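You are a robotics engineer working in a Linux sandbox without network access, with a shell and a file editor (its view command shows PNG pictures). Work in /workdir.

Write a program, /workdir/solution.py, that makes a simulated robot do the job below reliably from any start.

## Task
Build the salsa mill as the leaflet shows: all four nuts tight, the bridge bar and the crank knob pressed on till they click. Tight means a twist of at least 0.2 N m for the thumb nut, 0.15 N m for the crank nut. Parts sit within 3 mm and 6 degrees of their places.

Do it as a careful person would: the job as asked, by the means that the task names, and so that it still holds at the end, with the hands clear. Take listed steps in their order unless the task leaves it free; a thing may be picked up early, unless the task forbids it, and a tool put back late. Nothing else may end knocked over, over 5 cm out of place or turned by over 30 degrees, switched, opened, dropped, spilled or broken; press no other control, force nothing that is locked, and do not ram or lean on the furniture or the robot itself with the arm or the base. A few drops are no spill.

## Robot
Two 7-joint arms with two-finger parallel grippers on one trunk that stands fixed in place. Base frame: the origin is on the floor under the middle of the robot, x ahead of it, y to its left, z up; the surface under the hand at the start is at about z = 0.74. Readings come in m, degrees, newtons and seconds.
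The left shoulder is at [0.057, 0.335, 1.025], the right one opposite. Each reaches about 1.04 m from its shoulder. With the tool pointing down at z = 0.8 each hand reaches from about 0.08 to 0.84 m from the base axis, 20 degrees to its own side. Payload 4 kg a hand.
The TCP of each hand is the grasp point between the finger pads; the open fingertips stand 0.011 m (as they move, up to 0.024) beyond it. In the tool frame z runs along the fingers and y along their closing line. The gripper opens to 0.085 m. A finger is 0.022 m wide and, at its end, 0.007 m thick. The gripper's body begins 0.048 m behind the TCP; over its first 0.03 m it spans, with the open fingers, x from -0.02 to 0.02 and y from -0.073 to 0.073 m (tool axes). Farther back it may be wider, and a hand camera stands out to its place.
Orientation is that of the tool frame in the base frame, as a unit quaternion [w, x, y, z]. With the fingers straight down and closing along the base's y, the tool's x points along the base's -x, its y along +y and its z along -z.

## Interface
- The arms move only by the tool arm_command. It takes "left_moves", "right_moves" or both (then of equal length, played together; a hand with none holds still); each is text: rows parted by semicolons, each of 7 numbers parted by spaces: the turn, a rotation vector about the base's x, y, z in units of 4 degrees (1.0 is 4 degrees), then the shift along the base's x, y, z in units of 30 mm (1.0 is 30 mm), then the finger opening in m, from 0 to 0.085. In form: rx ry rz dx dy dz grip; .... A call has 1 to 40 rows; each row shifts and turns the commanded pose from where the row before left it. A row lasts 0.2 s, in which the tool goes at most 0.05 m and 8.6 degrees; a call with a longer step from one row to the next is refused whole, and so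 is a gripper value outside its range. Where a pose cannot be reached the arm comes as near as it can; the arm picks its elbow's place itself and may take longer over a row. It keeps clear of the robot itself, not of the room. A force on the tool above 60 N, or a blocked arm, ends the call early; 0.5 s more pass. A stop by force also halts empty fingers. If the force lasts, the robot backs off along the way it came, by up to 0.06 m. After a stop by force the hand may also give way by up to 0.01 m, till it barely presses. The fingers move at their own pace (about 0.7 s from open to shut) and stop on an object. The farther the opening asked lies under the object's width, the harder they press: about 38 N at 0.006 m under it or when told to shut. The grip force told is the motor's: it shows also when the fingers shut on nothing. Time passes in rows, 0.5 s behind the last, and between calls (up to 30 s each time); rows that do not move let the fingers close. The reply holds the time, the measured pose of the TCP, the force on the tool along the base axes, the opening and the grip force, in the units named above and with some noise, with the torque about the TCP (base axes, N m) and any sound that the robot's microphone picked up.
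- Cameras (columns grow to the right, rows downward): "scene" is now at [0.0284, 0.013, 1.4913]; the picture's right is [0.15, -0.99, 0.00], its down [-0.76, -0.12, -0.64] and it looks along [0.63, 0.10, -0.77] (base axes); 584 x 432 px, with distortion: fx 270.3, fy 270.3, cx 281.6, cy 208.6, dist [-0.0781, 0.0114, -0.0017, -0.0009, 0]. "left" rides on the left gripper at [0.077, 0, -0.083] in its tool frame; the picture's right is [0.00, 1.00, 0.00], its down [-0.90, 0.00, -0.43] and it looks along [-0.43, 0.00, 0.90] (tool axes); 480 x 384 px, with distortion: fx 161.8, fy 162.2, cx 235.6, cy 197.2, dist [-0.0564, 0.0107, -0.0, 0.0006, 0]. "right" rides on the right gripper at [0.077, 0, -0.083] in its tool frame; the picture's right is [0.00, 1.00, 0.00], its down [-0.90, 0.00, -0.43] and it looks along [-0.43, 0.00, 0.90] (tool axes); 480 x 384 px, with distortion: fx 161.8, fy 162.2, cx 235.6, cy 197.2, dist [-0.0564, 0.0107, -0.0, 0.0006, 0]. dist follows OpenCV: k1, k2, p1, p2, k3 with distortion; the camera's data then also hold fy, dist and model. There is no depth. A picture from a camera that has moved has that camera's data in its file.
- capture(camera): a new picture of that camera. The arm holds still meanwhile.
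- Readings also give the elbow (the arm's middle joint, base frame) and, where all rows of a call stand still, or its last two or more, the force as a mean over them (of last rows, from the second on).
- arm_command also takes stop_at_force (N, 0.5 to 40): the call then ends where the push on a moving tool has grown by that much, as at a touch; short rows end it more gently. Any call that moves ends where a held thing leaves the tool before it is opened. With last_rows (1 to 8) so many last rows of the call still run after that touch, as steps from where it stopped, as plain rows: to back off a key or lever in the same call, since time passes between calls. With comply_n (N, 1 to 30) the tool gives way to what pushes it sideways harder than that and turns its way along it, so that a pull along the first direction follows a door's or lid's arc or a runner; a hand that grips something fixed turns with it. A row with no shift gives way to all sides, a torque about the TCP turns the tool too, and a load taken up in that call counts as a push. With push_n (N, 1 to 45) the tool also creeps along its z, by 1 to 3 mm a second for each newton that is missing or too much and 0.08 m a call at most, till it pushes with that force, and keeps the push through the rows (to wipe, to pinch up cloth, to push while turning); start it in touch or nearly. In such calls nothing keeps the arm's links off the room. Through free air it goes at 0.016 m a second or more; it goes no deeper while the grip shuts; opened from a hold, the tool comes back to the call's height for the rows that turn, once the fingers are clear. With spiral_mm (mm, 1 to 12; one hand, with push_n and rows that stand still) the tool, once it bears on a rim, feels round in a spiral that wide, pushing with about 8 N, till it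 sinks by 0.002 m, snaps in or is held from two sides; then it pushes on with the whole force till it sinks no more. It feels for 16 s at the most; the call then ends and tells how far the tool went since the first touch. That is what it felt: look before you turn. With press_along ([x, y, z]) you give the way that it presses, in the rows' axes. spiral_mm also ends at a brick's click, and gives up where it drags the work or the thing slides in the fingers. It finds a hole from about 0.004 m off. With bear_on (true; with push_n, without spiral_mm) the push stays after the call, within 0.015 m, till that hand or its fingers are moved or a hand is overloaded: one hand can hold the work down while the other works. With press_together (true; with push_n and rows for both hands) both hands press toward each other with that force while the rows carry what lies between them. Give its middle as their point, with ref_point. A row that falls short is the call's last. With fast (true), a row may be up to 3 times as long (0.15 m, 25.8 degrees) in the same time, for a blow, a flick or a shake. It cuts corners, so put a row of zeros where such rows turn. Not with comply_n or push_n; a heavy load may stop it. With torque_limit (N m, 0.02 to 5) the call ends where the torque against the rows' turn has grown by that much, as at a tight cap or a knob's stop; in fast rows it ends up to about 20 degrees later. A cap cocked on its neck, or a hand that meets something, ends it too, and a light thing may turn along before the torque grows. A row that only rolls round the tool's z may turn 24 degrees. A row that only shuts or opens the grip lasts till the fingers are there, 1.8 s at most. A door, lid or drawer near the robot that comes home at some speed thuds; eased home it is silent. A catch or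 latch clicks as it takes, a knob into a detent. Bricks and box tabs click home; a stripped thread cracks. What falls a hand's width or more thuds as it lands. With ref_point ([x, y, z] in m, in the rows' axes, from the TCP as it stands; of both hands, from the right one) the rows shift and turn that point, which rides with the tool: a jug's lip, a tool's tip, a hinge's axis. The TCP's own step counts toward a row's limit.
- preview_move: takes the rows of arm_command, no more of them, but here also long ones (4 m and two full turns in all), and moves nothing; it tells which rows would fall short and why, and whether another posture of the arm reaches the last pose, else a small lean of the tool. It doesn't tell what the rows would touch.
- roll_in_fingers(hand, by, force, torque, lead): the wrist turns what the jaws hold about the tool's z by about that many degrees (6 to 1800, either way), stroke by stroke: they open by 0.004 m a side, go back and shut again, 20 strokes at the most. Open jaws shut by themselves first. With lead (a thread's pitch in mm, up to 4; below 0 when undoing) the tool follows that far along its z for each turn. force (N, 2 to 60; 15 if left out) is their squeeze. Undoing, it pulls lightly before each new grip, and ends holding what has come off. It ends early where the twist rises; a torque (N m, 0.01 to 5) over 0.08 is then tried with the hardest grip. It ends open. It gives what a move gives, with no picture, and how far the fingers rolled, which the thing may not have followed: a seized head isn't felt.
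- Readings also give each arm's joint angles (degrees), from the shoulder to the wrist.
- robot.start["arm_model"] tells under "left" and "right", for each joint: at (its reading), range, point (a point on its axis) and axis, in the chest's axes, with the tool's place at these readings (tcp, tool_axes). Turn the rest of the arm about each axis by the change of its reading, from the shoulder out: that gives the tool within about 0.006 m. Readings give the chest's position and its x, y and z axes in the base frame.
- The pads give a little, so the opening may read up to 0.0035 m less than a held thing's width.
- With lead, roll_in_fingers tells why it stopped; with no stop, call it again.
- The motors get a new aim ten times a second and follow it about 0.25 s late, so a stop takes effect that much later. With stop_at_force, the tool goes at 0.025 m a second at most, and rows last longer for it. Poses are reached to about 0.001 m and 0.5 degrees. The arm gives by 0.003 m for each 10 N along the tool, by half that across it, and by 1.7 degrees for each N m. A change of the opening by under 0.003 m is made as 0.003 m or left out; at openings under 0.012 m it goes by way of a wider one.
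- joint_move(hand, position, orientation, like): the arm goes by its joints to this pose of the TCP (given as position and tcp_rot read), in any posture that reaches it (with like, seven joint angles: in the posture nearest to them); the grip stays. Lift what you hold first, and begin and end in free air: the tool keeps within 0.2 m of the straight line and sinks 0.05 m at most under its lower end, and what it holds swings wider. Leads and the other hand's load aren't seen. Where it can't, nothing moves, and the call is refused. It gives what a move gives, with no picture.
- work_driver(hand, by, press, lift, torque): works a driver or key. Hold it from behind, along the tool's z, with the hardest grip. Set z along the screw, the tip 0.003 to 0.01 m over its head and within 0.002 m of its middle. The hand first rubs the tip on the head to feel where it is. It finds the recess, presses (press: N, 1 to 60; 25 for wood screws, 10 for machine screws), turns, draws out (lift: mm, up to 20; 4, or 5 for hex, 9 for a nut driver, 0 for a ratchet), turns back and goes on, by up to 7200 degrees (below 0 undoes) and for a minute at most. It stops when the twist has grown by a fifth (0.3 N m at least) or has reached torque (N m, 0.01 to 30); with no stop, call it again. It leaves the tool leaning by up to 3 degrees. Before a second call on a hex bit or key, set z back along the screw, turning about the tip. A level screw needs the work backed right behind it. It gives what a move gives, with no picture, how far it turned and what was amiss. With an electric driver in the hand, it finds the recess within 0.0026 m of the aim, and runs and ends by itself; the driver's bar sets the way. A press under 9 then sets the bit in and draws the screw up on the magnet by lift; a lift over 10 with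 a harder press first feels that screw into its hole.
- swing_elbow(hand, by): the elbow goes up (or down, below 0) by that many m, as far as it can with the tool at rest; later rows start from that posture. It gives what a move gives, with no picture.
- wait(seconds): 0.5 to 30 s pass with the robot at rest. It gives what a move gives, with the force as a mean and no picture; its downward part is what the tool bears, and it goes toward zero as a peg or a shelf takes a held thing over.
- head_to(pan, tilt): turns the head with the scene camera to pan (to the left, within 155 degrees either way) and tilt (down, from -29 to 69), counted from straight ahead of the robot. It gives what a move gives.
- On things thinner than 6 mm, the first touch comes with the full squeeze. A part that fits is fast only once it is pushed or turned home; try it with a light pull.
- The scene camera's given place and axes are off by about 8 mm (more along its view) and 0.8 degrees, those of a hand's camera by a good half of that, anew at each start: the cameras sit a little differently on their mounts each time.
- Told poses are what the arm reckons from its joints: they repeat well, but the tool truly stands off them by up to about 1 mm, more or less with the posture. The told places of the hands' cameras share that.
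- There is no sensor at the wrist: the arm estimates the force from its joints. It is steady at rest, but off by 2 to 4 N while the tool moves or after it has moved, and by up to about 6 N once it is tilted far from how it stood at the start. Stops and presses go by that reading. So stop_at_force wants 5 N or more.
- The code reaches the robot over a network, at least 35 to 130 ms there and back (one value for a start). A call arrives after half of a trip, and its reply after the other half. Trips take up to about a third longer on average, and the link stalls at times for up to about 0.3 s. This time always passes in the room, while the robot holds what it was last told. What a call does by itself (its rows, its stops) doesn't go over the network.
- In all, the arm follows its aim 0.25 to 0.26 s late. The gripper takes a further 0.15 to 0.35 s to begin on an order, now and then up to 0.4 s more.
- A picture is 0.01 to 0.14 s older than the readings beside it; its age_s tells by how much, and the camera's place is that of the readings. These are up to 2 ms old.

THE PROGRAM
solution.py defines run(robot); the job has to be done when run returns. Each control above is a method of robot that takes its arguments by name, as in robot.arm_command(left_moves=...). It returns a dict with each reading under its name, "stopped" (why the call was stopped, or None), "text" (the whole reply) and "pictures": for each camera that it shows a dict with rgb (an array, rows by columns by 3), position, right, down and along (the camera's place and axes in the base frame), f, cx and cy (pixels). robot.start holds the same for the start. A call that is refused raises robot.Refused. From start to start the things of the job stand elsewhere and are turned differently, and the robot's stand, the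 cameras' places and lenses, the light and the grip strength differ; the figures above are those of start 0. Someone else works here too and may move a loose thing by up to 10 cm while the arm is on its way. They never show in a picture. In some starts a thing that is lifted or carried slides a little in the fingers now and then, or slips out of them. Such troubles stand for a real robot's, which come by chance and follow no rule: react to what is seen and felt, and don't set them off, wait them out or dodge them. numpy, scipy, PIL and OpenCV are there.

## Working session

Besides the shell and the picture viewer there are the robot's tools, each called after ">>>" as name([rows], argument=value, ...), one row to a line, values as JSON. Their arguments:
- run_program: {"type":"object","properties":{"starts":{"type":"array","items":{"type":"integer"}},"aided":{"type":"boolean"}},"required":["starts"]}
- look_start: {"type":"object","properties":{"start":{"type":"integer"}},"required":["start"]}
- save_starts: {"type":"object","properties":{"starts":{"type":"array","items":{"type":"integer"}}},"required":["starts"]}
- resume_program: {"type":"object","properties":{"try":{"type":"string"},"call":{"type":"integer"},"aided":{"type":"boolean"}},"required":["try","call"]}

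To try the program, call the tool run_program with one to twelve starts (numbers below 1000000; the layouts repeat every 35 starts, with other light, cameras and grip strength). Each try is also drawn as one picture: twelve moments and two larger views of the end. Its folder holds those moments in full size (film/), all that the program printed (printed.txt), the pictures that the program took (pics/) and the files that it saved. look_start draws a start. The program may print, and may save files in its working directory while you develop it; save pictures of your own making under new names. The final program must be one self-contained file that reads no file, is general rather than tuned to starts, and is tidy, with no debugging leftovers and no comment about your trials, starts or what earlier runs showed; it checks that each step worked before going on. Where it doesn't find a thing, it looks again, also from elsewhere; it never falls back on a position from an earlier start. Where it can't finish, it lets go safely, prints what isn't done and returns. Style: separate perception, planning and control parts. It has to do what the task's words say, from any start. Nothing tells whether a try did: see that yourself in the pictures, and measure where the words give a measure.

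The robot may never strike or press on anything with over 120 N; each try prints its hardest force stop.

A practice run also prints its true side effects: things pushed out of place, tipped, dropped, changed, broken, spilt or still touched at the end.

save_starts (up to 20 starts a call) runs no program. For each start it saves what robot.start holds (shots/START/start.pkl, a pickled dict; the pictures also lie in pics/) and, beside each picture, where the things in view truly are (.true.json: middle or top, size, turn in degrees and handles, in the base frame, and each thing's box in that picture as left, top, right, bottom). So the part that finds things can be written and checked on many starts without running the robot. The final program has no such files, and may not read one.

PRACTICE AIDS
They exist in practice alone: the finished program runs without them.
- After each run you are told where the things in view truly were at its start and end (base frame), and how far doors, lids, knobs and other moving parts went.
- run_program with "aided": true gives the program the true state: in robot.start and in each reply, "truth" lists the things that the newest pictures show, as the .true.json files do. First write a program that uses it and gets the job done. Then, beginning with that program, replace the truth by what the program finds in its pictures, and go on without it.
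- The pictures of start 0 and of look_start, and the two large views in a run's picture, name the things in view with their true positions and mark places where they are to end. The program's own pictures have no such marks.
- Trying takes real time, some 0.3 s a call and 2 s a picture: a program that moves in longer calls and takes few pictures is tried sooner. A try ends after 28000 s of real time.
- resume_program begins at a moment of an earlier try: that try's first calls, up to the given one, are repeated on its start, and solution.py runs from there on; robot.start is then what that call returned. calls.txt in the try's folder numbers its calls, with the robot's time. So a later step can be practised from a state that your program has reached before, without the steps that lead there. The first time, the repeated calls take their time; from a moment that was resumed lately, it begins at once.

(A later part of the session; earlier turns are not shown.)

```bash
cd /workdir; cat src/r_job.py src/p_arm.py
```

```text
# ======================================================================================
# The job
# ======================================================================================

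class GiveUp(Exception):
    """A step cannot be finished."""


class Job:
    """The steps of the leaflet. Each is checked, and tried again from a fresh look if it did not work."""

    def __init__(self, robot):
        self.link, self.scene = Link(robot), Scene()
        self.hands = Skills(self.link, self.scene)
        self.planner = self.hands.planner
        self.last_seen = {}

    def persist(self, what, attempt, tries=10):
        """Repeats an attempt till it returns something."""
        for _ in range(tries):
            try:
                self.hands.empty_hands()
                result = attempt()
                if result:
                    return result
            except Setback as setback:
                if str(setback) != getattr(self, "said", None):  #DEV
                    self.said = str(setback)  #DEV
                    print(f"{what}: {setback}.")  #DEV
                note("SETBACK", setback)  #DEV
                if isinstance(setback, Dropped):
                    self.lose(setback.thing)
        raise GiveUp(what)

    # ---- knowing where things are ----

    def take_stock(self):
        views = []
        for arm in self.hands.arms:
            own = self.hands.survey(arm)
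            arm.camera.mount, doubt = calibrate_mount(own)
            arm.camera.grey = table_grey(own)
            note("mount", arm.name, mm(doubt, 2), len(own))  #DEV
            views += own
        self.scene.take_stock(views)
        return self.scene.of(BASE)

    def lose(self, thing, mistaken=False):
        """Forgets a thing; where it was seen by mistake, it is not taken to be again while another place will do."""
        self.scene.things.remove(thing)
        self.scene.ruled_out += [thing] * mistaken
        self.last_seen[thing.kind] = thing.middle

    def hunt(self, kind):
        """Looks for a missing part: where it was last seen, round the mill, and then all over the table."""
        places = [self.last_seen.pop(kind)] if kind in self.last_seen else []
        for place in places:
            place = np.r_[place[:2], BOARD_Z + 0.02]
            search = self.scene.search_near(self.hands.look_at(place, 0.17, 3), place, 0.19)
            found = search.find(kind, highest=self.scene.top_near(place))
            if found:
                break
        else:
            views = [view for arm in self.hands.arms for view in self.hands.survey(arm)]
            found = Search(views, self.scene.low, self.scene.high, self.scene.things, self.scene.ruled_out).find(kind)
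        if not found:
            self.scene.ruled_out.clear()
            raise Setback(f"no {kind.name} is to be seen")
        self.scene.things += found

    def inspect(self, thing, seat=None):
        """Takes a close look at a loose thing, and at the mill if that is near; loses it if it is gone."""
        views = self.hands.look_at(thing.middle, 0.05 + 0.35 * thing.kind.shape.radius)
        if seat and seat.is_near(thing):
            if not self.scene.follow_seat(seat.host, views):
                self.hands.find_mill()
                raise Setback("the mill has moved")
            if self.scene.sits_at(thing, seat.nearest_goal(thing), views):
                return
        if thing.misses > 2 or not self.scene.confirm(thing, views):
            self.lose(thing, mistaken=True)
            raise Setback(f"the {thing.kind.name} is not where it was")
        self.scene.refresh_neighbours(thing, views)

    # ---- steps ----

    def bring_base_near(self):
        """Makes one move toward having the base within easy reach; returns it once it is."""
        self.hands.find_mill()
        base = self.scene.base
        site = self.planner.mill_site(base)
        way = np.linspace(base.pose.p, base.pose.p if site is None else site, 8)
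        if norm(way[-1] - way[0]) < 0.012:
            self.planner.keep_clear = [base.pose.p]
            return base
        self.planner.keep_clear = list(way)
        for thing in self.scene.loose():
            gap = min(norm((thing.cloud - point)[:, :2], axis=1).min() for point in way[1:])
            on_table = thing.cloud[:, 2].min() < BOARD_Z - 5 * MM
            if gap < (0.112 if on_table else 0.102) and any(self.planner.ways_aside(thing)):
                self.inspect(thing)
                self.hands.carry_out(self.planner.ways_aside(thing))
                return None
        self.hands.drag(base, unit(site - way[0]) * min(norm(site - way[0]), 0.07))
        return None

    def install(self, kind, seat):
        """Brings a part of this kind onto a seat, and sees it sit there."""
        def attempt():
            if not self.scene.loose(kind):
                self.hunt(kind)
            thing = min(self.scene.loose(kind), key=lambda thing: norm(thing.pose.p - seat.nearest_goal(thing).p))
            self.inspect(thing, seat)
            goal = seat.nearest_goal(thing)
            note("inspected", kind.name, mm(thing.pose.p), "off", mm(thing.pose.p - goal.p, 1), round(thing.pose.tilt, 1), round(misplacement(thing, goal), 2))  #DEV
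            if misplacement(thing, goal) <= 1:
                self.scene.build_in(thing, seat.host, goal)
                return thing
            self.hands.carry_out(self.planner.next_moves(thing, seat))
            return None
        return self.persist(f"put the {kind.name} in its place", attempt, 16)

    def tighten(self, nut, thread, crank=None, skew=0):
        """Screws a nut down and sees it sit there; a crank under it is held, and first turned back by its skew."""
        offset, skews = Pose([*nut.host.pose.local(nut.pose.p)[:2], thread.seated]), iter([skew])

        def attempt():
            with self.hands.at_nut(nut, nut.host.pose @ offset, crank) as (arm, tool, holder):
                if next(skews, 0):
                    self.hands.reseat_crank(arm, holder, -skew)
                    arm.feel(tool)
                tight = self.hands.screw_down(arm, tool, thread)
            views = self.hands.look_at(nut.middle, 0.05, arm=arm)
            self.scene.follow_seat(nut.host, views)
            return self.scene.nut_is_down(nut, nut.host.pose @ offset, views) and tight
        self.persist(f"tighten the {nut.kind.name}", attempt, 4)

    def fasten_crank(self, crank, nut):
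        """Tightens the crank nut; slackens it and starts anew while that leaves the crank askew on its square."""
        def slacken():
            with self.hands.at_nut(nut, nut.pose, crank) as (arm, _, _):
                return arm.twist(-100, CRANK_THREAD.pitch, 1)

        def skew():
            return self.persist("see how the crank sits", lambda: self.hands.gauge_crank(crank), 3)

        self.tighten(nut, CRANK_THREAD, crank)
        for _ in range(4):
            if abs(skew()) < 3.5:
                break
            self.persist("slacken the crank nut", slacken, 4)
            self.tighten(nut, CRANK_THREAD, crank, skew())

    def click_on(self, kind, seat, spots):
        thing, spots = self.install(kind, seat), itertools.cycle(spots)

        def attempt():
            if not thing.clicked:
                self.hands.press(thing, next(spots))
            return thing.clicked
        self.persist(f"press the {kind.name} on till it clicks", attempt, 4)
        return thing

    def straighten(self, ring, bar, crank, knob):
        """Takes up the play: sets the hopper in the middle and the crank along the ring, as on the leaflet."""
        leeway = (1 + 0.15 * i for i in itertools.count())

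        def attempt():
            stray, slack = self.scene.stray(bar.host, self.hands.look_over(crank)), next(leeway)
            note("crank yaw", round(wrap(crank.pose.yaw - ring.pose.yaw), 1), "stray", mm(stray, 1))  #DEV
            if norm(stray) > 1.4 * MM * slack:
                self.hands.draw(bar, crank, -stray)
            elif abs(wrap(crank.pose.yaw - ring.pose.yaw)) > 2 * slack:
                self.hands.swing_crank(crank, knob, ring.pose.yaw)
            else:
                return True
            return False
        self.persist("set the hopper and the crank straight", attempt, 8)

    def build(self):
        self.persist("find the base", self.take_stock, 2)
        base = self.persist("bring the base within reach", self.bring_base_near, 16)
        self.install(BOWL, seat_on(base, 20, 4, 3))
        for rod in RODS:
            self.install(LEG, seat_on(base, 20, 128, 40, rod))
        ring = self.install(RING, seat_on(base, 120, 28, 15, yaws=self.planner.ring_yaws(base)))
        for rod in RODS:
            self.tighten(self.install(THUMB_NUT, seat_on(base, 135.5, 12.5, 8, rod)), THUMB_THREAD)
        hopper = self.install(HOPPER, seat_on(ring, -12, 20, 2.5, yaws=(0, 180)))
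        sieve = self.install(SIEVE, seat_on(hopper, 4, 16, 8))
        along = hopper.pose.yaw - sieve.pose.yaw
        rotor = self.install(ROTOR, seat_on(sieve, 3, 23, 15, yaws=(along, along + 180)))
        self.install(SPRING, seat_on(rotor, 30, 56, 30))
        bar = self.click_on(BAR, seat_on(hopper, 60, 33, 3, yaws=(0, 180)), [(30, 0, 8), (-30, 0, 8)])
        ahead = 180 * round(wrap(ring.pose.yaw - rotor.pose.yaw) / 180)
        crank = self.install(CRANK, seat_on(rotor, 66, 20, 4, yaws=[ahead]))
        self.fasten_crank(crank, self.install(CRANK_NUT, seat_on(rotor, 82, 5, 3.5)))
        knob = self.click_on(KNOB, seat_on(crank, 8, 24, 14, (64, 0)), [(0, 0, 44)])
        self.straighten(ring, bar, crank, knob)

    def clear_away(self):
        """Puts down what the hands hold and takes them well clear of the work."""
        for step in (self.hands.empty_hands, *(functools.partial(self.hands.park, arm) for arm in self.hands.arms)):
            try:
                step()
            except Setback as setback:
                print(f"While clearing away: {setback}.")


def run(robot):
    job = Job(robot)
    try:
        job.build()
        print("The salsa mill is built.")
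    except GiveUp as step:
        print(f"Not done: could not {step}; the leaflet's later steps are left undone.")
    finally:
        job.clear_away()


# ======================================================================================
# Control: one arm
# ======================================================================================

class Setback(Exception):
    """A step did not go as planned; the job may look again and retry."""


class Dropped(Setback):
    """A thing has slipped out of the fingers."""

    def __init__(self, thing):
        super().__init__(f"the {thing.kind.name} slipped out of the fingers")
        self.thing = thing


class Link:
    """The connection to the robot; keeps its latest readings and counts the clicks that it has heard."""

    def __init__(self, robot):
        self.robot, self.readings, self.clicks = robot, robot.start, 0

    def call(self, name, **arguments):
        try:
            reply = getattr(self.robot, name)(**arguments)
        except self.robot.Refused as refusal:
            raise Setback(f"{name} was refused: {refusal}") from refusal
        if "left_position" in reply:
            self.readings = reply
        sounds = [line for line in reply.get("text", "").splitlines() if line.startswith("heard")]
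        self.clicks += any("snap" in line or "click" in line for line in sounds)
        return reply


class Arm:
    """One arm with its gripper and camera. Each move starts from the measured pose, and so makes up for the last."""

    MOST_ROWS = 40

    def __init__(self, link, name):
        self.link, self.name, self.side = link, name, 1 if name == "left" else -1
        start = link.robot.start
        self.reach = Reach(start["arm_model"][name], Pose(start["chest position"], np.array(start["chest axes"]).T))
        self.camera, self.load = Camera(), None
        self.asked = min(self.opening, FULL_OPENING)

    def reading(self, key):
        return self.link.readings[f"{self.name}_{key}"]

    @property
    def pose(self):
        w, x, y, z = self.reading("tcp_rot")
        return Pose(self.reading("position"), Rotation.from_quat([x, y, z, w]).as_matrix())

    @property
    def opening(self):
        return self.reading("gripper_width")

    @property
    def force(self):
        return np.array(self.reading("wrist_force"))

    @property
    def roll(self):
        return self.reading("joint angles")[6] * self.reach.roll_sense

    @property
    def is_wound_up(self):
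        """Whether the shoulder's joints have wandered so far that the first one may soon meet its end."""
        _, forward, twist = self.reading("joint angles")[:3]
        return forward < 0 or abs(twist) > 75

    def is_at(self, pose, distance=4 * MM, angle=3):
        return norm(self.pose.p - pose.p) < distance and turn_between(self.pose, pose) < angle

    def body(self, opening):
        """Points on the hand, as it is and at another opening, and on its load, in the tool's frame."""
        parts = [hand_at(width).skin[::3] for width in (self.opening, self.opening if self.load else opening)]
        return np.vstack(parts + ([self.load.hold.apply(self.load.thing.kind.shape.cloud[::3])] if self.load else []))

    def rows(self, poses):
        rows = []
        for before, after in zip(poses, poses[1:]):
            numbers = [*np.degrees(rotvec_of(after.R @ before.R.T)) / 4, *(after.p - before.p) / 0.03, self.asked]
            rows.append(" ".join(f"{number:.5f}" for number in numbers))
        return {f"{self.name}_moves": "; ".join(rows)}

    def play(self, poses, **options):
        """Runs through dense poses; tells whether they ran to their end."""
        poses = [self.pose, *poses]
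        for first in range(0, len(poses) - 1, self.MOST_ROWS):
            reply = self.link.call("arm_command", **self.rows(poses[first:first + self.MOST_ROWS + 1]), **options)
            if self.load:
                load = self.load
                load.thing.pose = self.pose @ load.hold
                if "left the tool" in reply["text"] or self.opening < MM:
                    self.load = None
                    raise Dropped(load.thing)
            if reply["stopped"] or "out of reach" in reply["text"]:
                return False
        return True

    def move(self, *waypoints, step=0.04, **options):
        poses = self.reach.route(self.pose, self.roll, waypoints, step, 7.5)
        return self.play(poses + poses[-1:], **options)

    def feel(self, *waypoints, force=12, step=5 * MM):
        """A slow move that ends at a touch; tells whether it ran to its end."""
        return self.move(*waypoints, step=step, stop_at_force=force)

    def unwind(self, tool):
        """Goes by the joints to a pose in free air, into the posture with the elbow up; stays if there is no way."""
        x, y, z, w = Rotation.from_matrix(tool.R).as_quat()
        inward = -self.side * azimuth(tool.p - self.reach.shoulder)
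        like = [inward, 25, 0, 80, 0, 75, self.reach.posture(tool)[4] * self.reach.roll_sense]
        with contextlib.suppress(Setback):
            self.link.call("joint_move", hand=self.name, position=tool.p.tolist(), orientation=[w, x, y, z], like=like)
        note("unwind", self.name, self.reading("joint angles"))  #DEV

    def can_follow(self, waypoints):
        poses = self.reach.route(self.pose, self.roll, waypoints, 0.15, 40)
        try:
            return "every row is in reach" in self.link.call("preview_move", **self.rows([self.pose, *poses]))["text"]
        except Setback:
            return True

    def grip(self, opening):
        if opening:
            self.load = None
        self.asked = float(np.clip(opening, 0, FULL_OPENING))
        self.play([self.pose])

    def search_hole(self, radius):
        """Bears down lightly and feels round in a spiral till the load sinks."""
        self.play([self.pose] * 3, push_n=10, spiral_mm=radius / MM, press_along=[0, 0, -1])

    def roll_bearing(self, angle, force, **options):
        """Turns the hand about the upright through its TCP while it bears down."""
        start = self.pose
        poses = [start.turned(turn(UP, angle * share)) for share in np.r_[np.zeros(4), np.linspace(0, 1, 20)]]
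        self.play(poses, push_n=force, **options)

    def twist(self, angle, pitch, torque):
        """Turns what lies between the jaws; returns by how much, and why it stopped if it did."""
        reply = self.link.call("roll_in_fingers", hand=self.name, by=angle, lead=np.copysign(pitch / MM, angle),
                               torque=torque)
        self.asked = float(np.clip(self.opening, 0, FULL_OPENING))
        return reply.get("fingers rolled", 0), reply["stopped"] or ""

    def look(self):
        self.link.call("wait", seconds=0.5)
        picture = self.link.call("capture", camera=self.name)["pictures"][self.name]
        return View(picture, self.camera, self.reading("position"), self.opening)
```

```bash
cd /workdir; cat src/h_scene.py
```

```text
# ======================================================================================
# Perception: the scene
# ======================================================================================

class Load:
    """A thing between the fingers: its pose in the tool's frame, and the point of it that they pinch."""

    def __init__(self, thing, tool, grasp):
        hold = tool.inverse() @ thing.pose
        self.hold = hold.shifted(-Y_AXIS * hold.apply(grasp.pinched)[1])
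        self.thing, self.width, self.pinched = thing, grasp.width, grasp.pinched

    @property
    def grasp(self):
        return Grasp(self.hold.inverse(), self.pinched, self.width)

    def measure(self, view, known):
        """Finds the thing in the hand, where it may have slid or swung; tells whether it is there."""
        shape, pose = self.thing.kind.shape, view.tool @ self.hold
        closing, others = view.tool.R[:, 1], blockers(Thing(self.thing.kind, pose), known)
        axes = upright((0, 0, 0), azimuth(closing) - 90).R
        prior = looseness((0.6 * MM, 0.7 * MM), 2.5 * MM, (2.5, 5), 2.5, axes)

        def fit(slide, swing):
            seed = pose.turned(turn(closing, swing), pose.apply(self.pinched)).raised(-slide * MM)
            found, score = refine(shape, seed, [view], prior, others, (2.5, 1.5, 1, 0.6), self.pinched)
            return score - 0.04 * bool(slide or swing) - 0.001 * (abs(slide) + abs(swing)), found

        fits = [fit(slide, 0) for slide in (0, -5, 5, 10, 16, 23)]
        if max(score for score, _ in fits) < 0.55 or self.thing.kind is KNOB:  # a swung knob looks much the same
            fits += [fit(slide, swing) for slide in (0, 7, 15) for swing in (-45, -28, -13, 13, 28, 45)]
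        score, found = max(fits, key=lambda fit: fit[0])
        note("in hand", self.thing.kind.name, round(score, 2), len(fits), mm(found.apply(self.pinched) - pose.apply(self.pinched), 1), np.degrees(rotvec_of(found.R @ pose.R.T) @ axes).round(1))  #DEV
        if score < 0.3:
            return False
        self.hold, self.thing.pose = view.tool.inverse() @ found, found
        return True


class Scene:
    """What is known of the table and the things on it."""

    def __init__(self):
        self.things, self.ruled_out = [], []
        self.low, self.high = np.array([0.24, -0.74, TABLE_Z]), np.array([1.08, 0.82, TABLE_Z + 0.128])

    def of(self, kind):
        return [thing for thing in self.things if thing.kind is kind]

    def loose(self, kind=None):
        return [thing for thing in self.things if thing.kind in PARTS and thing.kind is not BASE
                and thing.host is None and kind in (None, thing.kind)]

    def carried_by(self, thing):
        """A thing and all that is built onto it."""
        return [thing] + [part for other in self.things if other.host is thing for part in self.carried_by(other)]

    def besides(self, thing):
        left_out = self.carried_by(thing)
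        return [other for other in self.things if other not in left_out]

    def shift(self, thing, pose):
        change = pose @ thing.pose.inverse()
        change.R = spin(rotvec_of(change.R))
        for part in self.carried_by(thing):
            part.pose = change @ part.pose

    def take_stock(self, views):
        """Finds the table's edges, the leaflet, the boards and the parts in views of the whole table."""
        search = Search(views, self.low, self.high)
        self.low[0], self.low[1], self.high[1] = search.layers.table_bounds()
        search.low, search.high = self.low + [0.33, 0, 0], self.high
        search.known += self.leaflet_in(search)
        search.low, expected = self.low, {}
        for kind in PARTS:
            found = search.find(kind, kind.count, expected.get(kind, ()))
            board = self.board_under(found[0], views, search.known) if found and kind in BOARDS else None
            if board:
                search.known.append(board)
                expected.update({stored: [board.pose @ Pose(np.array(place) * MM) for place in places]
                                 for stored, places in STORED_BESIDE[kind].items()})
        self.things = search.known

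    @staticmethod
    def leaflet_in(search):
        """The leaflet that stands at the back of the table, in a list that is empty if it is not to be seen."""
        seeds = [pose.shifted(pose.R[:, 1] * side) for side in (0, -0.03, 0.03)
                 for pose in search.guesses(LEAFLET, [UP], TABLE_Z, 2, range(-30, 31, 3))]
        fits = [Thing(LEAFLET, *refine(LEAFLET.shape, seed, search.views, looseness(0.01, 0.5 * MM, 0.3, 3),
                                       blurs=(3, 2, 1))) for seed in seeds]
        note("leaflet", [(round(fit.score, 2), mm(fit.pose.p), round(fit.pose.yaw)) for fit in fits])  #DEV
        return sorted((fit for fit in fits if fit.score > 0.4), key=lambda fit: -fit.score)[:1]

    @staticmethod
    def board_under(part, views, known):
        """The board on whose blocks the ring or the bar lies; it also tells which way round the part is."""
        kind, fits = BOARDS[part.kind], []
        for yaw in range(0, 360, 120 if part.kind is RING else 180):
            board = Thing(kind, upright([*part.pose.p[:2], BOARD_Z + 0.012], part.pose.yaw + yaw))
            board.pose, board.score = refine(kind.shape, board.pose, best_views(board, views, 6),
                                             looseness(4 * MM, 0.1 * MM, 0.02, 2), blockers(board, known), (3, 2, 1))
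            fits.append((board.score, yaw, board))
        score, yaw, board = max(fits)
        note("board", part.kind.name, round(score, 2), yaw, mm(board.pose.p), round(board.pose.yaw))  #DEV
        if score < 0.25:
            return None
        part.pose = part.pose @ upright((0, 0, 0), yaw)
        return board

    def search_near(self, views, point, distance, without=None):
        """A search round a point; by the mill it also covers what may lie on the mill."""
        low, high = np.maximum(point - distance, self.low), np.minimum(point + distance, self.high)
        low[2], high[2] = TABLE_Z, TABLE_Z + 0.3
        return Search(views, low, np.maximum(high, low + 0.04), self.besides(without), self.ruled_out)

    def top_near(self, point):
        """The highest level that something near a point may have come to rest on."""
        tops = [part.cloud[:, 2].max() for base in self.of(BASE) if norm((base.pose.p - point)[:2]) < 0.25
                for part in self.carried_by(base)]
        return max(tops + [BOARD_Z + 0.025])

    def confirm(self, thing, views):
        """Finds a loose thing again in close views, at or near its place; tells whether it is there."""
        search = self.search_near(views, thing.middle, 0.11 + thing.kind.shape.radius, thing)
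        highest = max(thing.cloud[:, 2].min() + 0.01, BOARD_Z + 0.014)
        found = search.find(thing.kind, expected=[thing.pose], highest=highest)
        if found:
            pose = found[0].pose
            if thing.kind.period:
                turns = np.arange(0, 360, thing.kind.period)
                pose = min((pose @ upright((0, 0, 0), yaw) for yaw in turns), key=lambda p: turn_between(p, thing.pose))
            self.shift(thing, pose)
        return bool(found)

    def is_still_there(self, thing, view):
        """Checks a thing's pose in one more view, and sharpens it."""
        pose, score = refine(thing.kind.shape, thing.pose, [view], looseness(2 * MM, 0.7 * MM, 1, 2),
                             blockers(thing, self.besides(thing)))
        note("still there", thing.kind.name, round(score, 2), mm(pose.p - thing.pose.p, 1), round(turn_between(pose, thing.pose), 1))  #DEV
        if score < 0.38 or norm(pose.apply(thing.kind.shape.middle) - thing.middle) > 4 * MM:
            return False
        self.shift(thing, pose)
        return True

    def sits_at(self, thing, goal, views):
        """Whether a thing shows at a goal better than it does caught somewhere above it."""
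        shape, others = thing.kind.shape, blockers(thing, self.besides(thing))
        pose, score = refine(shape, goal, views, looseness(1.5 * MM, 1.5 * MM, 2, 3), others, (2.5, 1.5, 1, 0.6))
        rivals = [refine(shape, goal.raised(rise * MM), views, looseness(2 * MM, 4 * MM, 8, 8), others, (3, 2, 1, 0.6))
                  for rise in (5, 12, 22)]
        note("sits", thing.kind.name, round(score, 2), mm(pose.p - goal.p, 1), round(turn_between(pose, goal), 1), [(round(s, 2), mm(p.p - goal.p)) for p, s in rivals])  #DEV
        if score < max(0.35, *(rival - 0.05 for _, rival in rivals)):
            return False
        thing.pose = pose
        return True

    def nut_is_down(self, nut, goal, views):
        """Measures how high a nut stands on its thread; tells whether it is down at its goal."""
        fits = [refine(nut.kind.shape, goal.raised(rise * MM), views, looseness(1 * MM, 2 * MM, 1, 1),
                       blockers(nut, self.besides(nut))) for rise in (0, 3, 6)]
        nut.pose, score = max(fits, key=lambda fit: fit[1])
        note("nut", round(score, 2), mm(nut.pose.p - goal.p, 1))  #DEV
        return score > 0.35 and nut.pose.p[2] - goal.p[2] < 2 * MM

    def refresh_neighbours(self, thing, views):
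        """Sharpens the poses of the loose things next to one, as far as the views show them well."""
        for other in self.loose():
            if other is not thing and other.near(thing, 0.05):
                fit = fit_thing(other.kind, other.pose, views, self.besides(other))
                if fit.score > 0.6:
                    other.pose = fit.pose

    @property
    def base(self):
        return self.of(BASE)[0]

    def mill_shape(self):
        return Assembly([(part.kind.shape, part.pose) for part in self.carried_by(self.base)])

    def follow_mill(self, views, seed=None):
        """Fits the mill as a whole, standing on the table; tells whether it is about where it was thought to be."""
        base = self.base
        seed = seed or upright([*base.pose.p[:2], TABLE_Z], base.pose.yaw)
        others = [(thing.kind.shape, thing.pose) for thing in self.loose() if thing.near(base, 0.15)]
        pose, score = refine(self.mill_shape(), seed, views, looseness(3 * MM, 0.5 * MM, 0.001, 2), others, (3, 2, 1, 0.6))
        note("  mill", round(score, 2), mm(pose.p - base.pose.p, 1), round(wrap(pose.yaw - base.pose.yaw), 1), mm(pose.p, 1))  #DEV
        if score > 0.36:
            self.shift(base, pose)
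        return score > 0.36

    def find_mill(self, views):
        """Finds the mill again after it has been shifted and turned."""
        base, shape = self.base, self.mill_shape()
        search = self.search_near(views, base.middle, 0.23, base)
        places = [base.pose] + search.guesses(BASE, [UP], TABLE_Z + 2 * MM, 2)
        seeds = [upright([*place.p[:2], TABLE_Z], base.pose.yaw + yaw) for place in places for yaw in range(-60, 60, 4)]
        return self.follow_mill(views, max(seeds, key=lambda seed: backing(shape, seed, views[:2], ())))

    def follow_part(self, part, views):
        """Fits a part of the mill within the play that its seat leaves it; rotor and crank may have turned far."""
        turnable = part.kind in (ROTOR, CRANK)
        prior, others = looseness(0.6 * MM, 0.01 * MM, 0.01, 3 if turnable else 0.5), blockers(part, self.things)

        def fit(angle):
            found, score = refine(part.kind.shape, part.pose.turned(turn(UP, angle)), views, prior, others,
                                  (2.5, 1.5, 1, 0.6), pivot=np.zeros(3))
            return score - 0.03 * bool(angle), found

        angles = (0, -6, 6, -13, 13, -22, 22) if turnable and len(views) > 1 else (0,)
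        score, pose = max(map(fit, angles), key=lambda fit: fit[0])
        note("  part", part.kind.name, round(score, 2), mm(pose.p - part.pose.p, 1), round(wrap(pose.yaw - part.pose.yaw), 1), round(pose.tilt, 1))  #DEV
        if score > 0.5 and norm(pose.p - part.pose.p) < 3 * MM:
            self.shift(part, pose if part.kind is CRANK else Pose(pose.p, part.pose.R))
            part.pose = pose

    def follow_seat(self, host, views):
        """Fits the mill, and then those of its parts that may have moved on it under or beside a host."""
        if not self.follow_mill(views):
            return False
        for part in self.carried_by(self.base):
            if part.kind in (ROTOR, CRANK) or part is host and part.kind in (HOPPER, SIEVE):
                self.follow_part(part, views)
        return True

    def stray(self, hopper, views):
        """How far the hopper stands off the base's axis."""
        mill, places = self.carried_by(self.base), []
        for parts in ([hopper, *self.of(BAR)], [part for part in mill if part not in self.carried_by(hopper)]):
            others = [(other.kind.shape, other.pose) for other in mill if other not in parts]
            places.append(refine(Assembly([(part.kind.shape, part.pose) for part in parts]), parts[0].pose, views,
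                                 looseness(2 * MM, 0.3 * MM, 0.001, 1), others, (2.5, 1.5, 1, 0.6))[0].p)
        self.shift(hopper, hopper.pose.shifted((places[0] - hopper.pose.p) * [1, 1, 0]))
        return (places[0] - places[1]) * [1, 1, 0]

    def skew(self, crank, views):
        """By how much the crank is turned against the square of its shaft, as the rotor's paddles tell."""
        rotor = crank.host
        square = rotor.pose.yaw + wrap(crank.pose.yaw - rotor.pose.yaw, 90)
        fits = [refine(PADDLES, upright(rotor.pose.p, square + angle), views, looseness(0.3 * MM, 0.01 * MM, 0.01, 2),
                       blockers(rotor, self.things), (1.5, 1, 0.6), np.zeros(3)) for angle in (-8, -4, 0, 4, 8)]
        rotor.pose = max(fits, key=lambda fit: fit[1])[0]
        note("X skew", [(round(wrap(crank.pose.yaw - p.yaw, 90), 1), round(s, 2)) for p, s in fits])  #DEV
        return wrap(crank.pose.yaw - rotor.pose.yaw, 90)

    def build_in(self, thing, host, goal):
        """Notes that a thing sits on a host: where it was seen, but at the goal's height and as upright."""
        seen = min(alike_poses(thing), key=lambda pose: pose.tilt)
        thing.pose, thing.host = seen.turned(shortest_turn(seen.axis, goal.axis)).raised(goal.p[2] - seen.p[2]), host
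## Run 018 (aided, 10 starts): 8 built. Failures: 12 (bar not found after its board was moved), 15 (knob ended on floor).
Rotor ends ~7 deg behind crank (backlash); hopper/sieve pushed 3-4 mm off base axis by crank-nut tightening.
tools/sm.py RUN (oddities), tools/nt.sh RUN PATTERN before after [k] [all], tools/ed.py (sub)
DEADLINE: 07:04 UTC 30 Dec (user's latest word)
```

```bash
cd /workdir; cat src/c_models.py; cat tools/x_crank.py; cat tools/ed.py; cat /tmp/sk.py | head -60
```

```text
# ======================================================================================
# The things of the job
# ======================================================================================

TABLE_Z, BOARD_Z = 0.740, 0.752
ROD_CIRCLE = 80
RODS = [tuple(ROD_CIRCLE * heading(angle)[:2]) for angle in (90, 210, 330)]

# Tones (brightness, redness, yellowness; see View.tones) with their spreads.
TONES = {"table": ((0, 0, 0), (0.22, 0.07, 0.09)), "wood": ((0.7, 0.23, 0.41), (0.25, 0.07, 0.09)),
         "red": ((0.2, 0.9, 0.28), (0.5, 0.25, 0.18)), "white": ((1.0, 0.01, 0.02), (0.35, 0.08, 0.1)),
         "steel": ((0.5, 0.04, 0.06), (0.35, 0.08, 0.12)), "black": ((-0.5, 0.05, 0.08), (0.25, 0.13, 0.2)),
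         "brown": ((0.35, 0.28, 0.45), (0.3, 0.07, 0.1)), "yellow": ((0.35, 0.26, 1.2), (0.5, 0.1, 0.3)),
         "brass": ((0.35, 0.23, 0.82), (0.5, 0.1, 0.2))}


class Kind:
    """A sort of thing.

    period: the turn about its z that leaves it alike; 0 if it is round.
    rests: the ways it can lie, as tilt and azimuth of the direction in it that then points up; usual ones first.
    roundish: seen from above it is so nearly round that its yaw takes a search of its own.
    either_end: it is alike upside down.
    slender: its sides look the same when it is slid along its x.
    """

    def __init__(self, name, tone, shape, period=0, rests=(0,), count=1, roundish=False, either_end=False,
                 slender=False):
        self.name, self.tone, self.shape, self.period, self.count = name, tone, shape, period, count
        self.roundish, self.either_end, self.slender = roundish, either_end, slender
        rests = [rest if isinstance(rest, tuple) else (rest, 0) for rest in rests]
        self.rests = [turn(UP, about) @ turn(Y_AXIS, tilt) @ UP for tilt, about in rests]


def nut_shape(bore, head):
    return Shape([Lathe([(bore, 0), (8, 0), (8, 6), (head, 6), (head, 16), (bore, 16)])], step=1.2)


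def board_shape(middle, fittings):
    """A board with its pegs and blocks, in the frame of the part that lies 12 mm above it on those blocks."""
    return Shape([Box((*middle, -18), (310, 340, 12)), *fittings], step=6)


BASE = Kind("base", "white", Shape([
    Lathe([(0, 0), (97, 0), (100, 3.5), (100, 19.5), (0, 19.5)]), tube(39.3, 42.5, 19.5, 23.5),
    *[pin(4, 19.5, 148, at, 1.2) for at in RODS]], step=3), period=120, roundish=True)
BOWL = Kind("bowl", "white", Shape([
    Lathe([(0, 0), (36, 0), (50, 30), (50, 58), (46.4, 58), (46.4, 30), (31, 6), (0, 6)])], step=3), rests=(0, 65, 180))
LEG = Kind("leg", "brown", Shape([tube(4.7, 10.8, 0, 100)]), rests=(0, 90), count=3, either_end=True)
RING = Kind("ring", "red", Shape([
    Lathe([(55, 0), (71, 0), (71, 8), (57, 8), (55, 6)]), *[tube(5, 12.6, 0, 8, at) for at in RODS],
    *[Box((x, y, 12), (6, 5, 8)) for x in (-67, 67) for y in (-10, 10)]], step=2.5),
    period=360, roundish=True)
THUMB_NUT = Kind("thumb nut", "brass", nut_shape(4.4, 12.5), rests=(0, 90, 180), count=3)
HOPPER = Kind("hopper", "steel", Shape([
    Lathe([(43.6, 0), (52, 0), (54, 3), (54, 20), (61, 20), (61, 23), (57, 24), (67.6, 60), (64.5, 60), (51.2, 20),
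           (51.2, 4), (43.6, 4)]),
    *[Box((x, 0, 58.5), (25, 23.6, 3)) for x in (-77.5, 77.5)], *[pin(3, 60, 74, (x, 0), 1) for x in (-80, 80)],
    *[Box((x, 0, 23), (14, 10, 5)) for x in (-64, 64)]], step=3),
    period=180, rests=(0, (70, 90), (168, 90)), roundish=True)
SIEVE = Kind("sieve", "white", Shape([pin(49.3, 0, 3), pin(7.7, 3, 26, chamfer=1.5)], step=2.5), rests=(0, 152))
PADDLES = Shape([Box((28 * side, 0, 8.6), (34, 25.8, 2.6), turn(X_AXIS, 32 * side)) for side in (-1, 1)], step=1.2)
ROTOR = Kind("rotor", "yellow", Shape([
    Lathe([(9.3, 0), (13, 0), (13, 30), (0, 30), (0, 26), (9.3, 26)]), pin(6.2, 30, 66), Box((0, 0, 70), (8, 8, 8)),
    pin(2.4, 74, 86, chamfer=0.7), *PADDLES.bodies]), period=180, rests=(0, (90, 90)))
SPRING = Kind("spring", "steel", Shape([tube(7.4, 9.8, 0, 22)], step=1.2), rests=(0, 90), either_end=True)
BAR = Kind("bar", "red", Shape([Box((0, 0, 4), (180, 26, 8))],
                               [pin(7.5, 0, 8), *[pin(3.7, 0, 8, (x, 0)) for x in (-80, 80)]]),
           period=180, rests=(0, (90, 90)), either_end=True, slender=True)
CRANK = Kind("crank", "white", Shape([Box((32, 0, 4), (86, 22, 8)), pin(3.7, 8, 32, (64, 0), 1)],
                                     [Box((0, 0, 4), (9.3, 9.3, 8))], step=1.5),
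             period=360, rests=(0, (99, 90), (99, -90), 162), slender=True)
KNOB = Kind("knob", "red", Shape([
    Lathe([(4.5, 0), (10.3, 0), (10.8, 23), (14, 33), (14, 38), (8.5, 44), (0, 44), (0, 26), (4.5, 26)])], step=1.5),
    rests=(83.6, 0, 180))
CRANK_NUT = Kind("crank nut", "black", nut_shape(3.6, 13.2), rests=(0, 90, 180))
PARTS = [BASE, RING, BAR, HOPPER, BOWL, SIEVE, CRANK, LEG, ROTOR, KNOB, THUMB_NUT, CRANK_NUT, SPRING]

# How high on its host a nut sits when it is down, its thread's pitch, and the torque that it is tightened to.
Thread = collections.namedtuple("Thread", "seated pitch torque")
THUMB_THREAD, CRANK_THREAD = Thread(128 * MM, 1.25 * MM, 0.35), Thread(76 * MM, 1.0 * MM, 0.26)

LEAFLET = Kind("leaflet", "white", Shape([Box((77, 0, 131), (4, 424, 302), turn(Y_AXIS, 30))], step=8), period=360)
BOARDS = {
    RING: Kind("ring's board", "wood", board_shape((51, -57), [
        *[pin(3, -12, 6, (x, -191)) for x in (-75, -15, 45)], *[pin(3, -12, 18, (175, y)) for y in (-41, 19, 79)],
        *[Box(63 * heading(angle) - 6 * UP, (15, 15, 12)) for angle in (30, 150, 270)]]), period=360),
    BAR: Kind("bar's board", "wood", board_shape((60, 144), [
        pin(5, -12, 6, (46, 60)), pin(7, -12, 6, (161, 125)), pin(3, -12, 6, (180, 280)), pin(3, -12, 6, (180, 220)),
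        *[Box((x, 0, -6), (12, 34, 12)) for x in (-47, 47, 135, 175)]]), period=360),
}
STORED_BESIDE = {RING: {LEG: [(175, y, -12) for y in (-41, 19, 79)]}, BAR: {CRANK: [(122, 0, 0)]}}


def tip_depth(opening):
    """How far the fingertips stand beyond the TCP; the fingers swing on links."""
    link = 57 * MM
    return 24.3 * MM - link + np.sqrt(link ** 2 - (opening / 2 - 6 * MM) ** 2)


def hand_boxes(opening):
    """The gripper with its camera and wrist as boxes in the tool frame; the two pads come first."""
    half, tip = opening / 2 / MM, tip_depth(opening) / MM
    pads, links = [], []
    for side in (-1, 1):
        pads.append(Box((0, side * (half + 3.6), tip - 19), (22, 7.2, 38)))
        links.append(Box((0, side * (half + 10), tip - 23), (22, 6.5, 36)))
        links.append(Box((0, side * (half + 16), tip - 47.5), (28, 30, 13)))
        for (y0, z0), (y1, z1), width in (((half + 27, tip - 50), (57 + half / 5, -62 - half * 0.6), 36),
                                          ((half + 7, tip - 44), (13, -68), 39)):
            slant = turn(X_AXIS, np.degrees(np.arctan2(z1 - z0, side * (y1 - y0))))
            links.append(Box((0, side * (y0 + y1) / 2, (z0 + z1) / 2),
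                             (width, np.hypot(y1 - y0, z1 - z0) + 10, 13), slant))
    body = [Box((0, 0, -60), (40, 58, 24)), Box((0, 0, -85), (40, 112, 30)), Box((0, 0, -130), (76, 76, 64)),
            Box((-44, 0, -102), (29, 36, 41)), Box((53, 0, -153), (40, 98, 30)), Box((0, 0, -250), (84, 84, 180)),
            Box((70, 0, -104), (56, 30, 44))]
    return pads + links + body

def _truth(self, arm=None):
    if arm: arm.look()
    T = {t['name']: t for t in self.link.truth}
    try:
        r = T['carrier ring']['yaw']; c = wrap(T['crank arm']['yaw'] - r); ro = wrap(T['paddle rotor']['yaw'] - r, 180)
        return f"c{c:.0f} r{ro:.0f} rel{c - ro:.0f} n{wrap(T['crank nut']['yaw'] - r - ro):.0f}"
    except KeyError as e:
        return f'? {e}'
_rc = Skills.reseat_crank
def _rc2(self, arm, holder, angle):
    before = _truth(self, arm); _rc(self, arm, holder, angle)
    note('X reseat', round(angle, 1), before, '->', _truth(self, arm))
Skills.reseat_crank = _rc2
_gc = Skills.gauge_crank
def _gc2(self, crank):
    s = _gc(self, crank); note('X gauge', round(s, 1), _truth(self)); return s
Skills.gauge_crank = _gc2
def sub(path, old, new, count=1):
    p='/workdir/src/'+path if '/' not in path else path
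    s=open(p).read()
    assert s.count(old)>=1, (path, old[:70])
    assert count!=1 or s.count(old)==1, ('many', path, old[:70])
    open(p,'w').write(s.replace(old,new))
import sys,re; sys.path.insert(0,'/workdir/tools')
from lab import *
VERB[0]=False
E=[]
for run in sorted(glob.glob('/workdir/runs/022_*')):
    name=os.path.basename(run); t=open(run+'/trace.txt').read().split('\n')
    pics=sorted(int(f[-8:-4]) for f in glob.glob(run+'/v/*.pkl'))
    for i,l in enumerate(t):
        m=re.match(r'== #(\d+) .* X gauge ',l)
        if m:
            n=int(m[1]); ns=[p for p in pics if p<=n][-2:]
            V=[LS(name,k)[0] for k in ns]; v,S,L=LS(name,ns[-1]); T={t['name']:t for t in v.truth}
            c=S.of(CRANK)[0]; r=c.host; S.follow_seat(r,V); old=wrap(c.pose.yaw-r.pose.yaw,90)
            sq=r.pose.yaw+old; out=[]; tr=wrap(T['crank arm']['yaw']-T['paddle rotor']['yaw'],90); e=[]
            for xy,z,bl,shape in ((.3,.01,(1.5,1,.6),PADDLES),(1,.01,(2,1.5,1,.6),PADDLES),(1,1,(2,1.5,1,.6),PADDLES),(1,1,(2,1.5,1,.6),ROTOR.shape)):
                fits=[refine(shape,upright(r.pose.p,sq+a),V,looseness(xy*MM,z*MM,0.01,2),blockers(r,S.things),bl,pivot=np.zeros(3)) for a in range(-9,10,3)]
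                fits.sort(key=lambda f:-f[1]); p,s=fits[0]
                rv=max([f[1] for f in fits if abs(wrap(f[0].yaw-p.yaw))>3]+[0]); e.append(wrap(c.pose.yaw-p.yaw,90)-tr)
                out.append(f'{e[-1]:5.1f} ({s:.2f}/{rv:.2f})')
            E.append(e); print(name[4:],n,'true',round(tr),*out)
print(np.abs(E).mean(0),np.abs(E).max(0))
```

```bash
cd /workdir; grep -h "X \(gauge\|reseat\|skew\)" runs/022_start11/trace.txt | cut -c1-200; grep -n "roll_in_fingers" runs/022_start11/trace.txt | tail -25 | cut -c1-260
```

```text
== #793 [3241/161] X skew [((8.3), 0.56), ((7.8), 0.56), ((-0.7), 0.48), ((-3.9), 0.47), ((-4.7), 0.48)]
== #793 [3241/161] X gauge 7.8 c1 r-7 rel8 n-79
== #817 [3313/164] X skew [((6.6), 0.6), ((6.3), 0.61), ((5.3), 0.59), ((-3.2), 0.47), ((-4.1), 0.49)]
== #817 [3313/164] X gauge 6.3 c6 r-2 rel8 n16
== #839 [3383/165] X reseat -6.3 c7 r-1 rel8 n16 -> c2 r-6 rel8 n14
== #860 [3558/169] X skew [((8.3), 0.58), ((7.9), 0.6), ((1.7), 0.47), ((-3.1), 0.48), ((-5.1), 0.46)]
== #860 [3558/169] X gauge 7.9 c-2 r-10 rel8 n-129
== #884 [3680/172] X skew [((8.4), 0.59), ((7.4), 0.59), ((2.7), 0.55), ((-1.6), 0.49), ((-6.0), 0.47)]
== #884 [3680/172] X gauge 7.4 c1 r-8 rel9 n-38
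== #906 [3797/173] X reseat -7.4 c3 r-5 rel8 n-39 -> c-4 r-12 rel8 n-41
== #925 [3925/177] X skew [((9.1), 0.61), ((8.4), 0.6), ((2.3), 0.48), ((-1.3), 0.46), ((-8.8), 0.41)]
== #925 [3925/177] X gauge 9.1 c-7 r-15 rel8 n-46
== #949 [4025/180] X skew [((6.6), 0.58), ((5.7), 0.57), ((2.3), 0.54), ((-0.6), 0.52), ((-4.5), 0.49)]
== #949 [4025/180] X gauge 6.6 c-2 r-10 rel8 n50
== #971 [4189/181] X reseat -6.6 c-4 r-12 rel8 n50 -> c-10 r-17 rel7 n48
== #992 [4516/185] X skew [((6.0), 0.69), ((5.9), 0.69), ((5.8), 0.69), ((-3.7), 0.48), ((-5.2), 0.47)]
== #992 [4516/185] X gauge 5.8 c-14 r-21 rel7 n-91
== #1016 [4706/188] X skew [((7.4), 0.6), ((6.9), 0.6), ((3.5), 0.55), ((-2.1), 0.48), ((-5.5), 0.48)]
== #1016 [4706/188] X gauge 6.9 c-5 r-12 rel7 n-38
== #1038 [4873/189] X reseat -6.9 c-4 r-11 rel7 n-38 -> c-10 r-17 rel7 n-38
```

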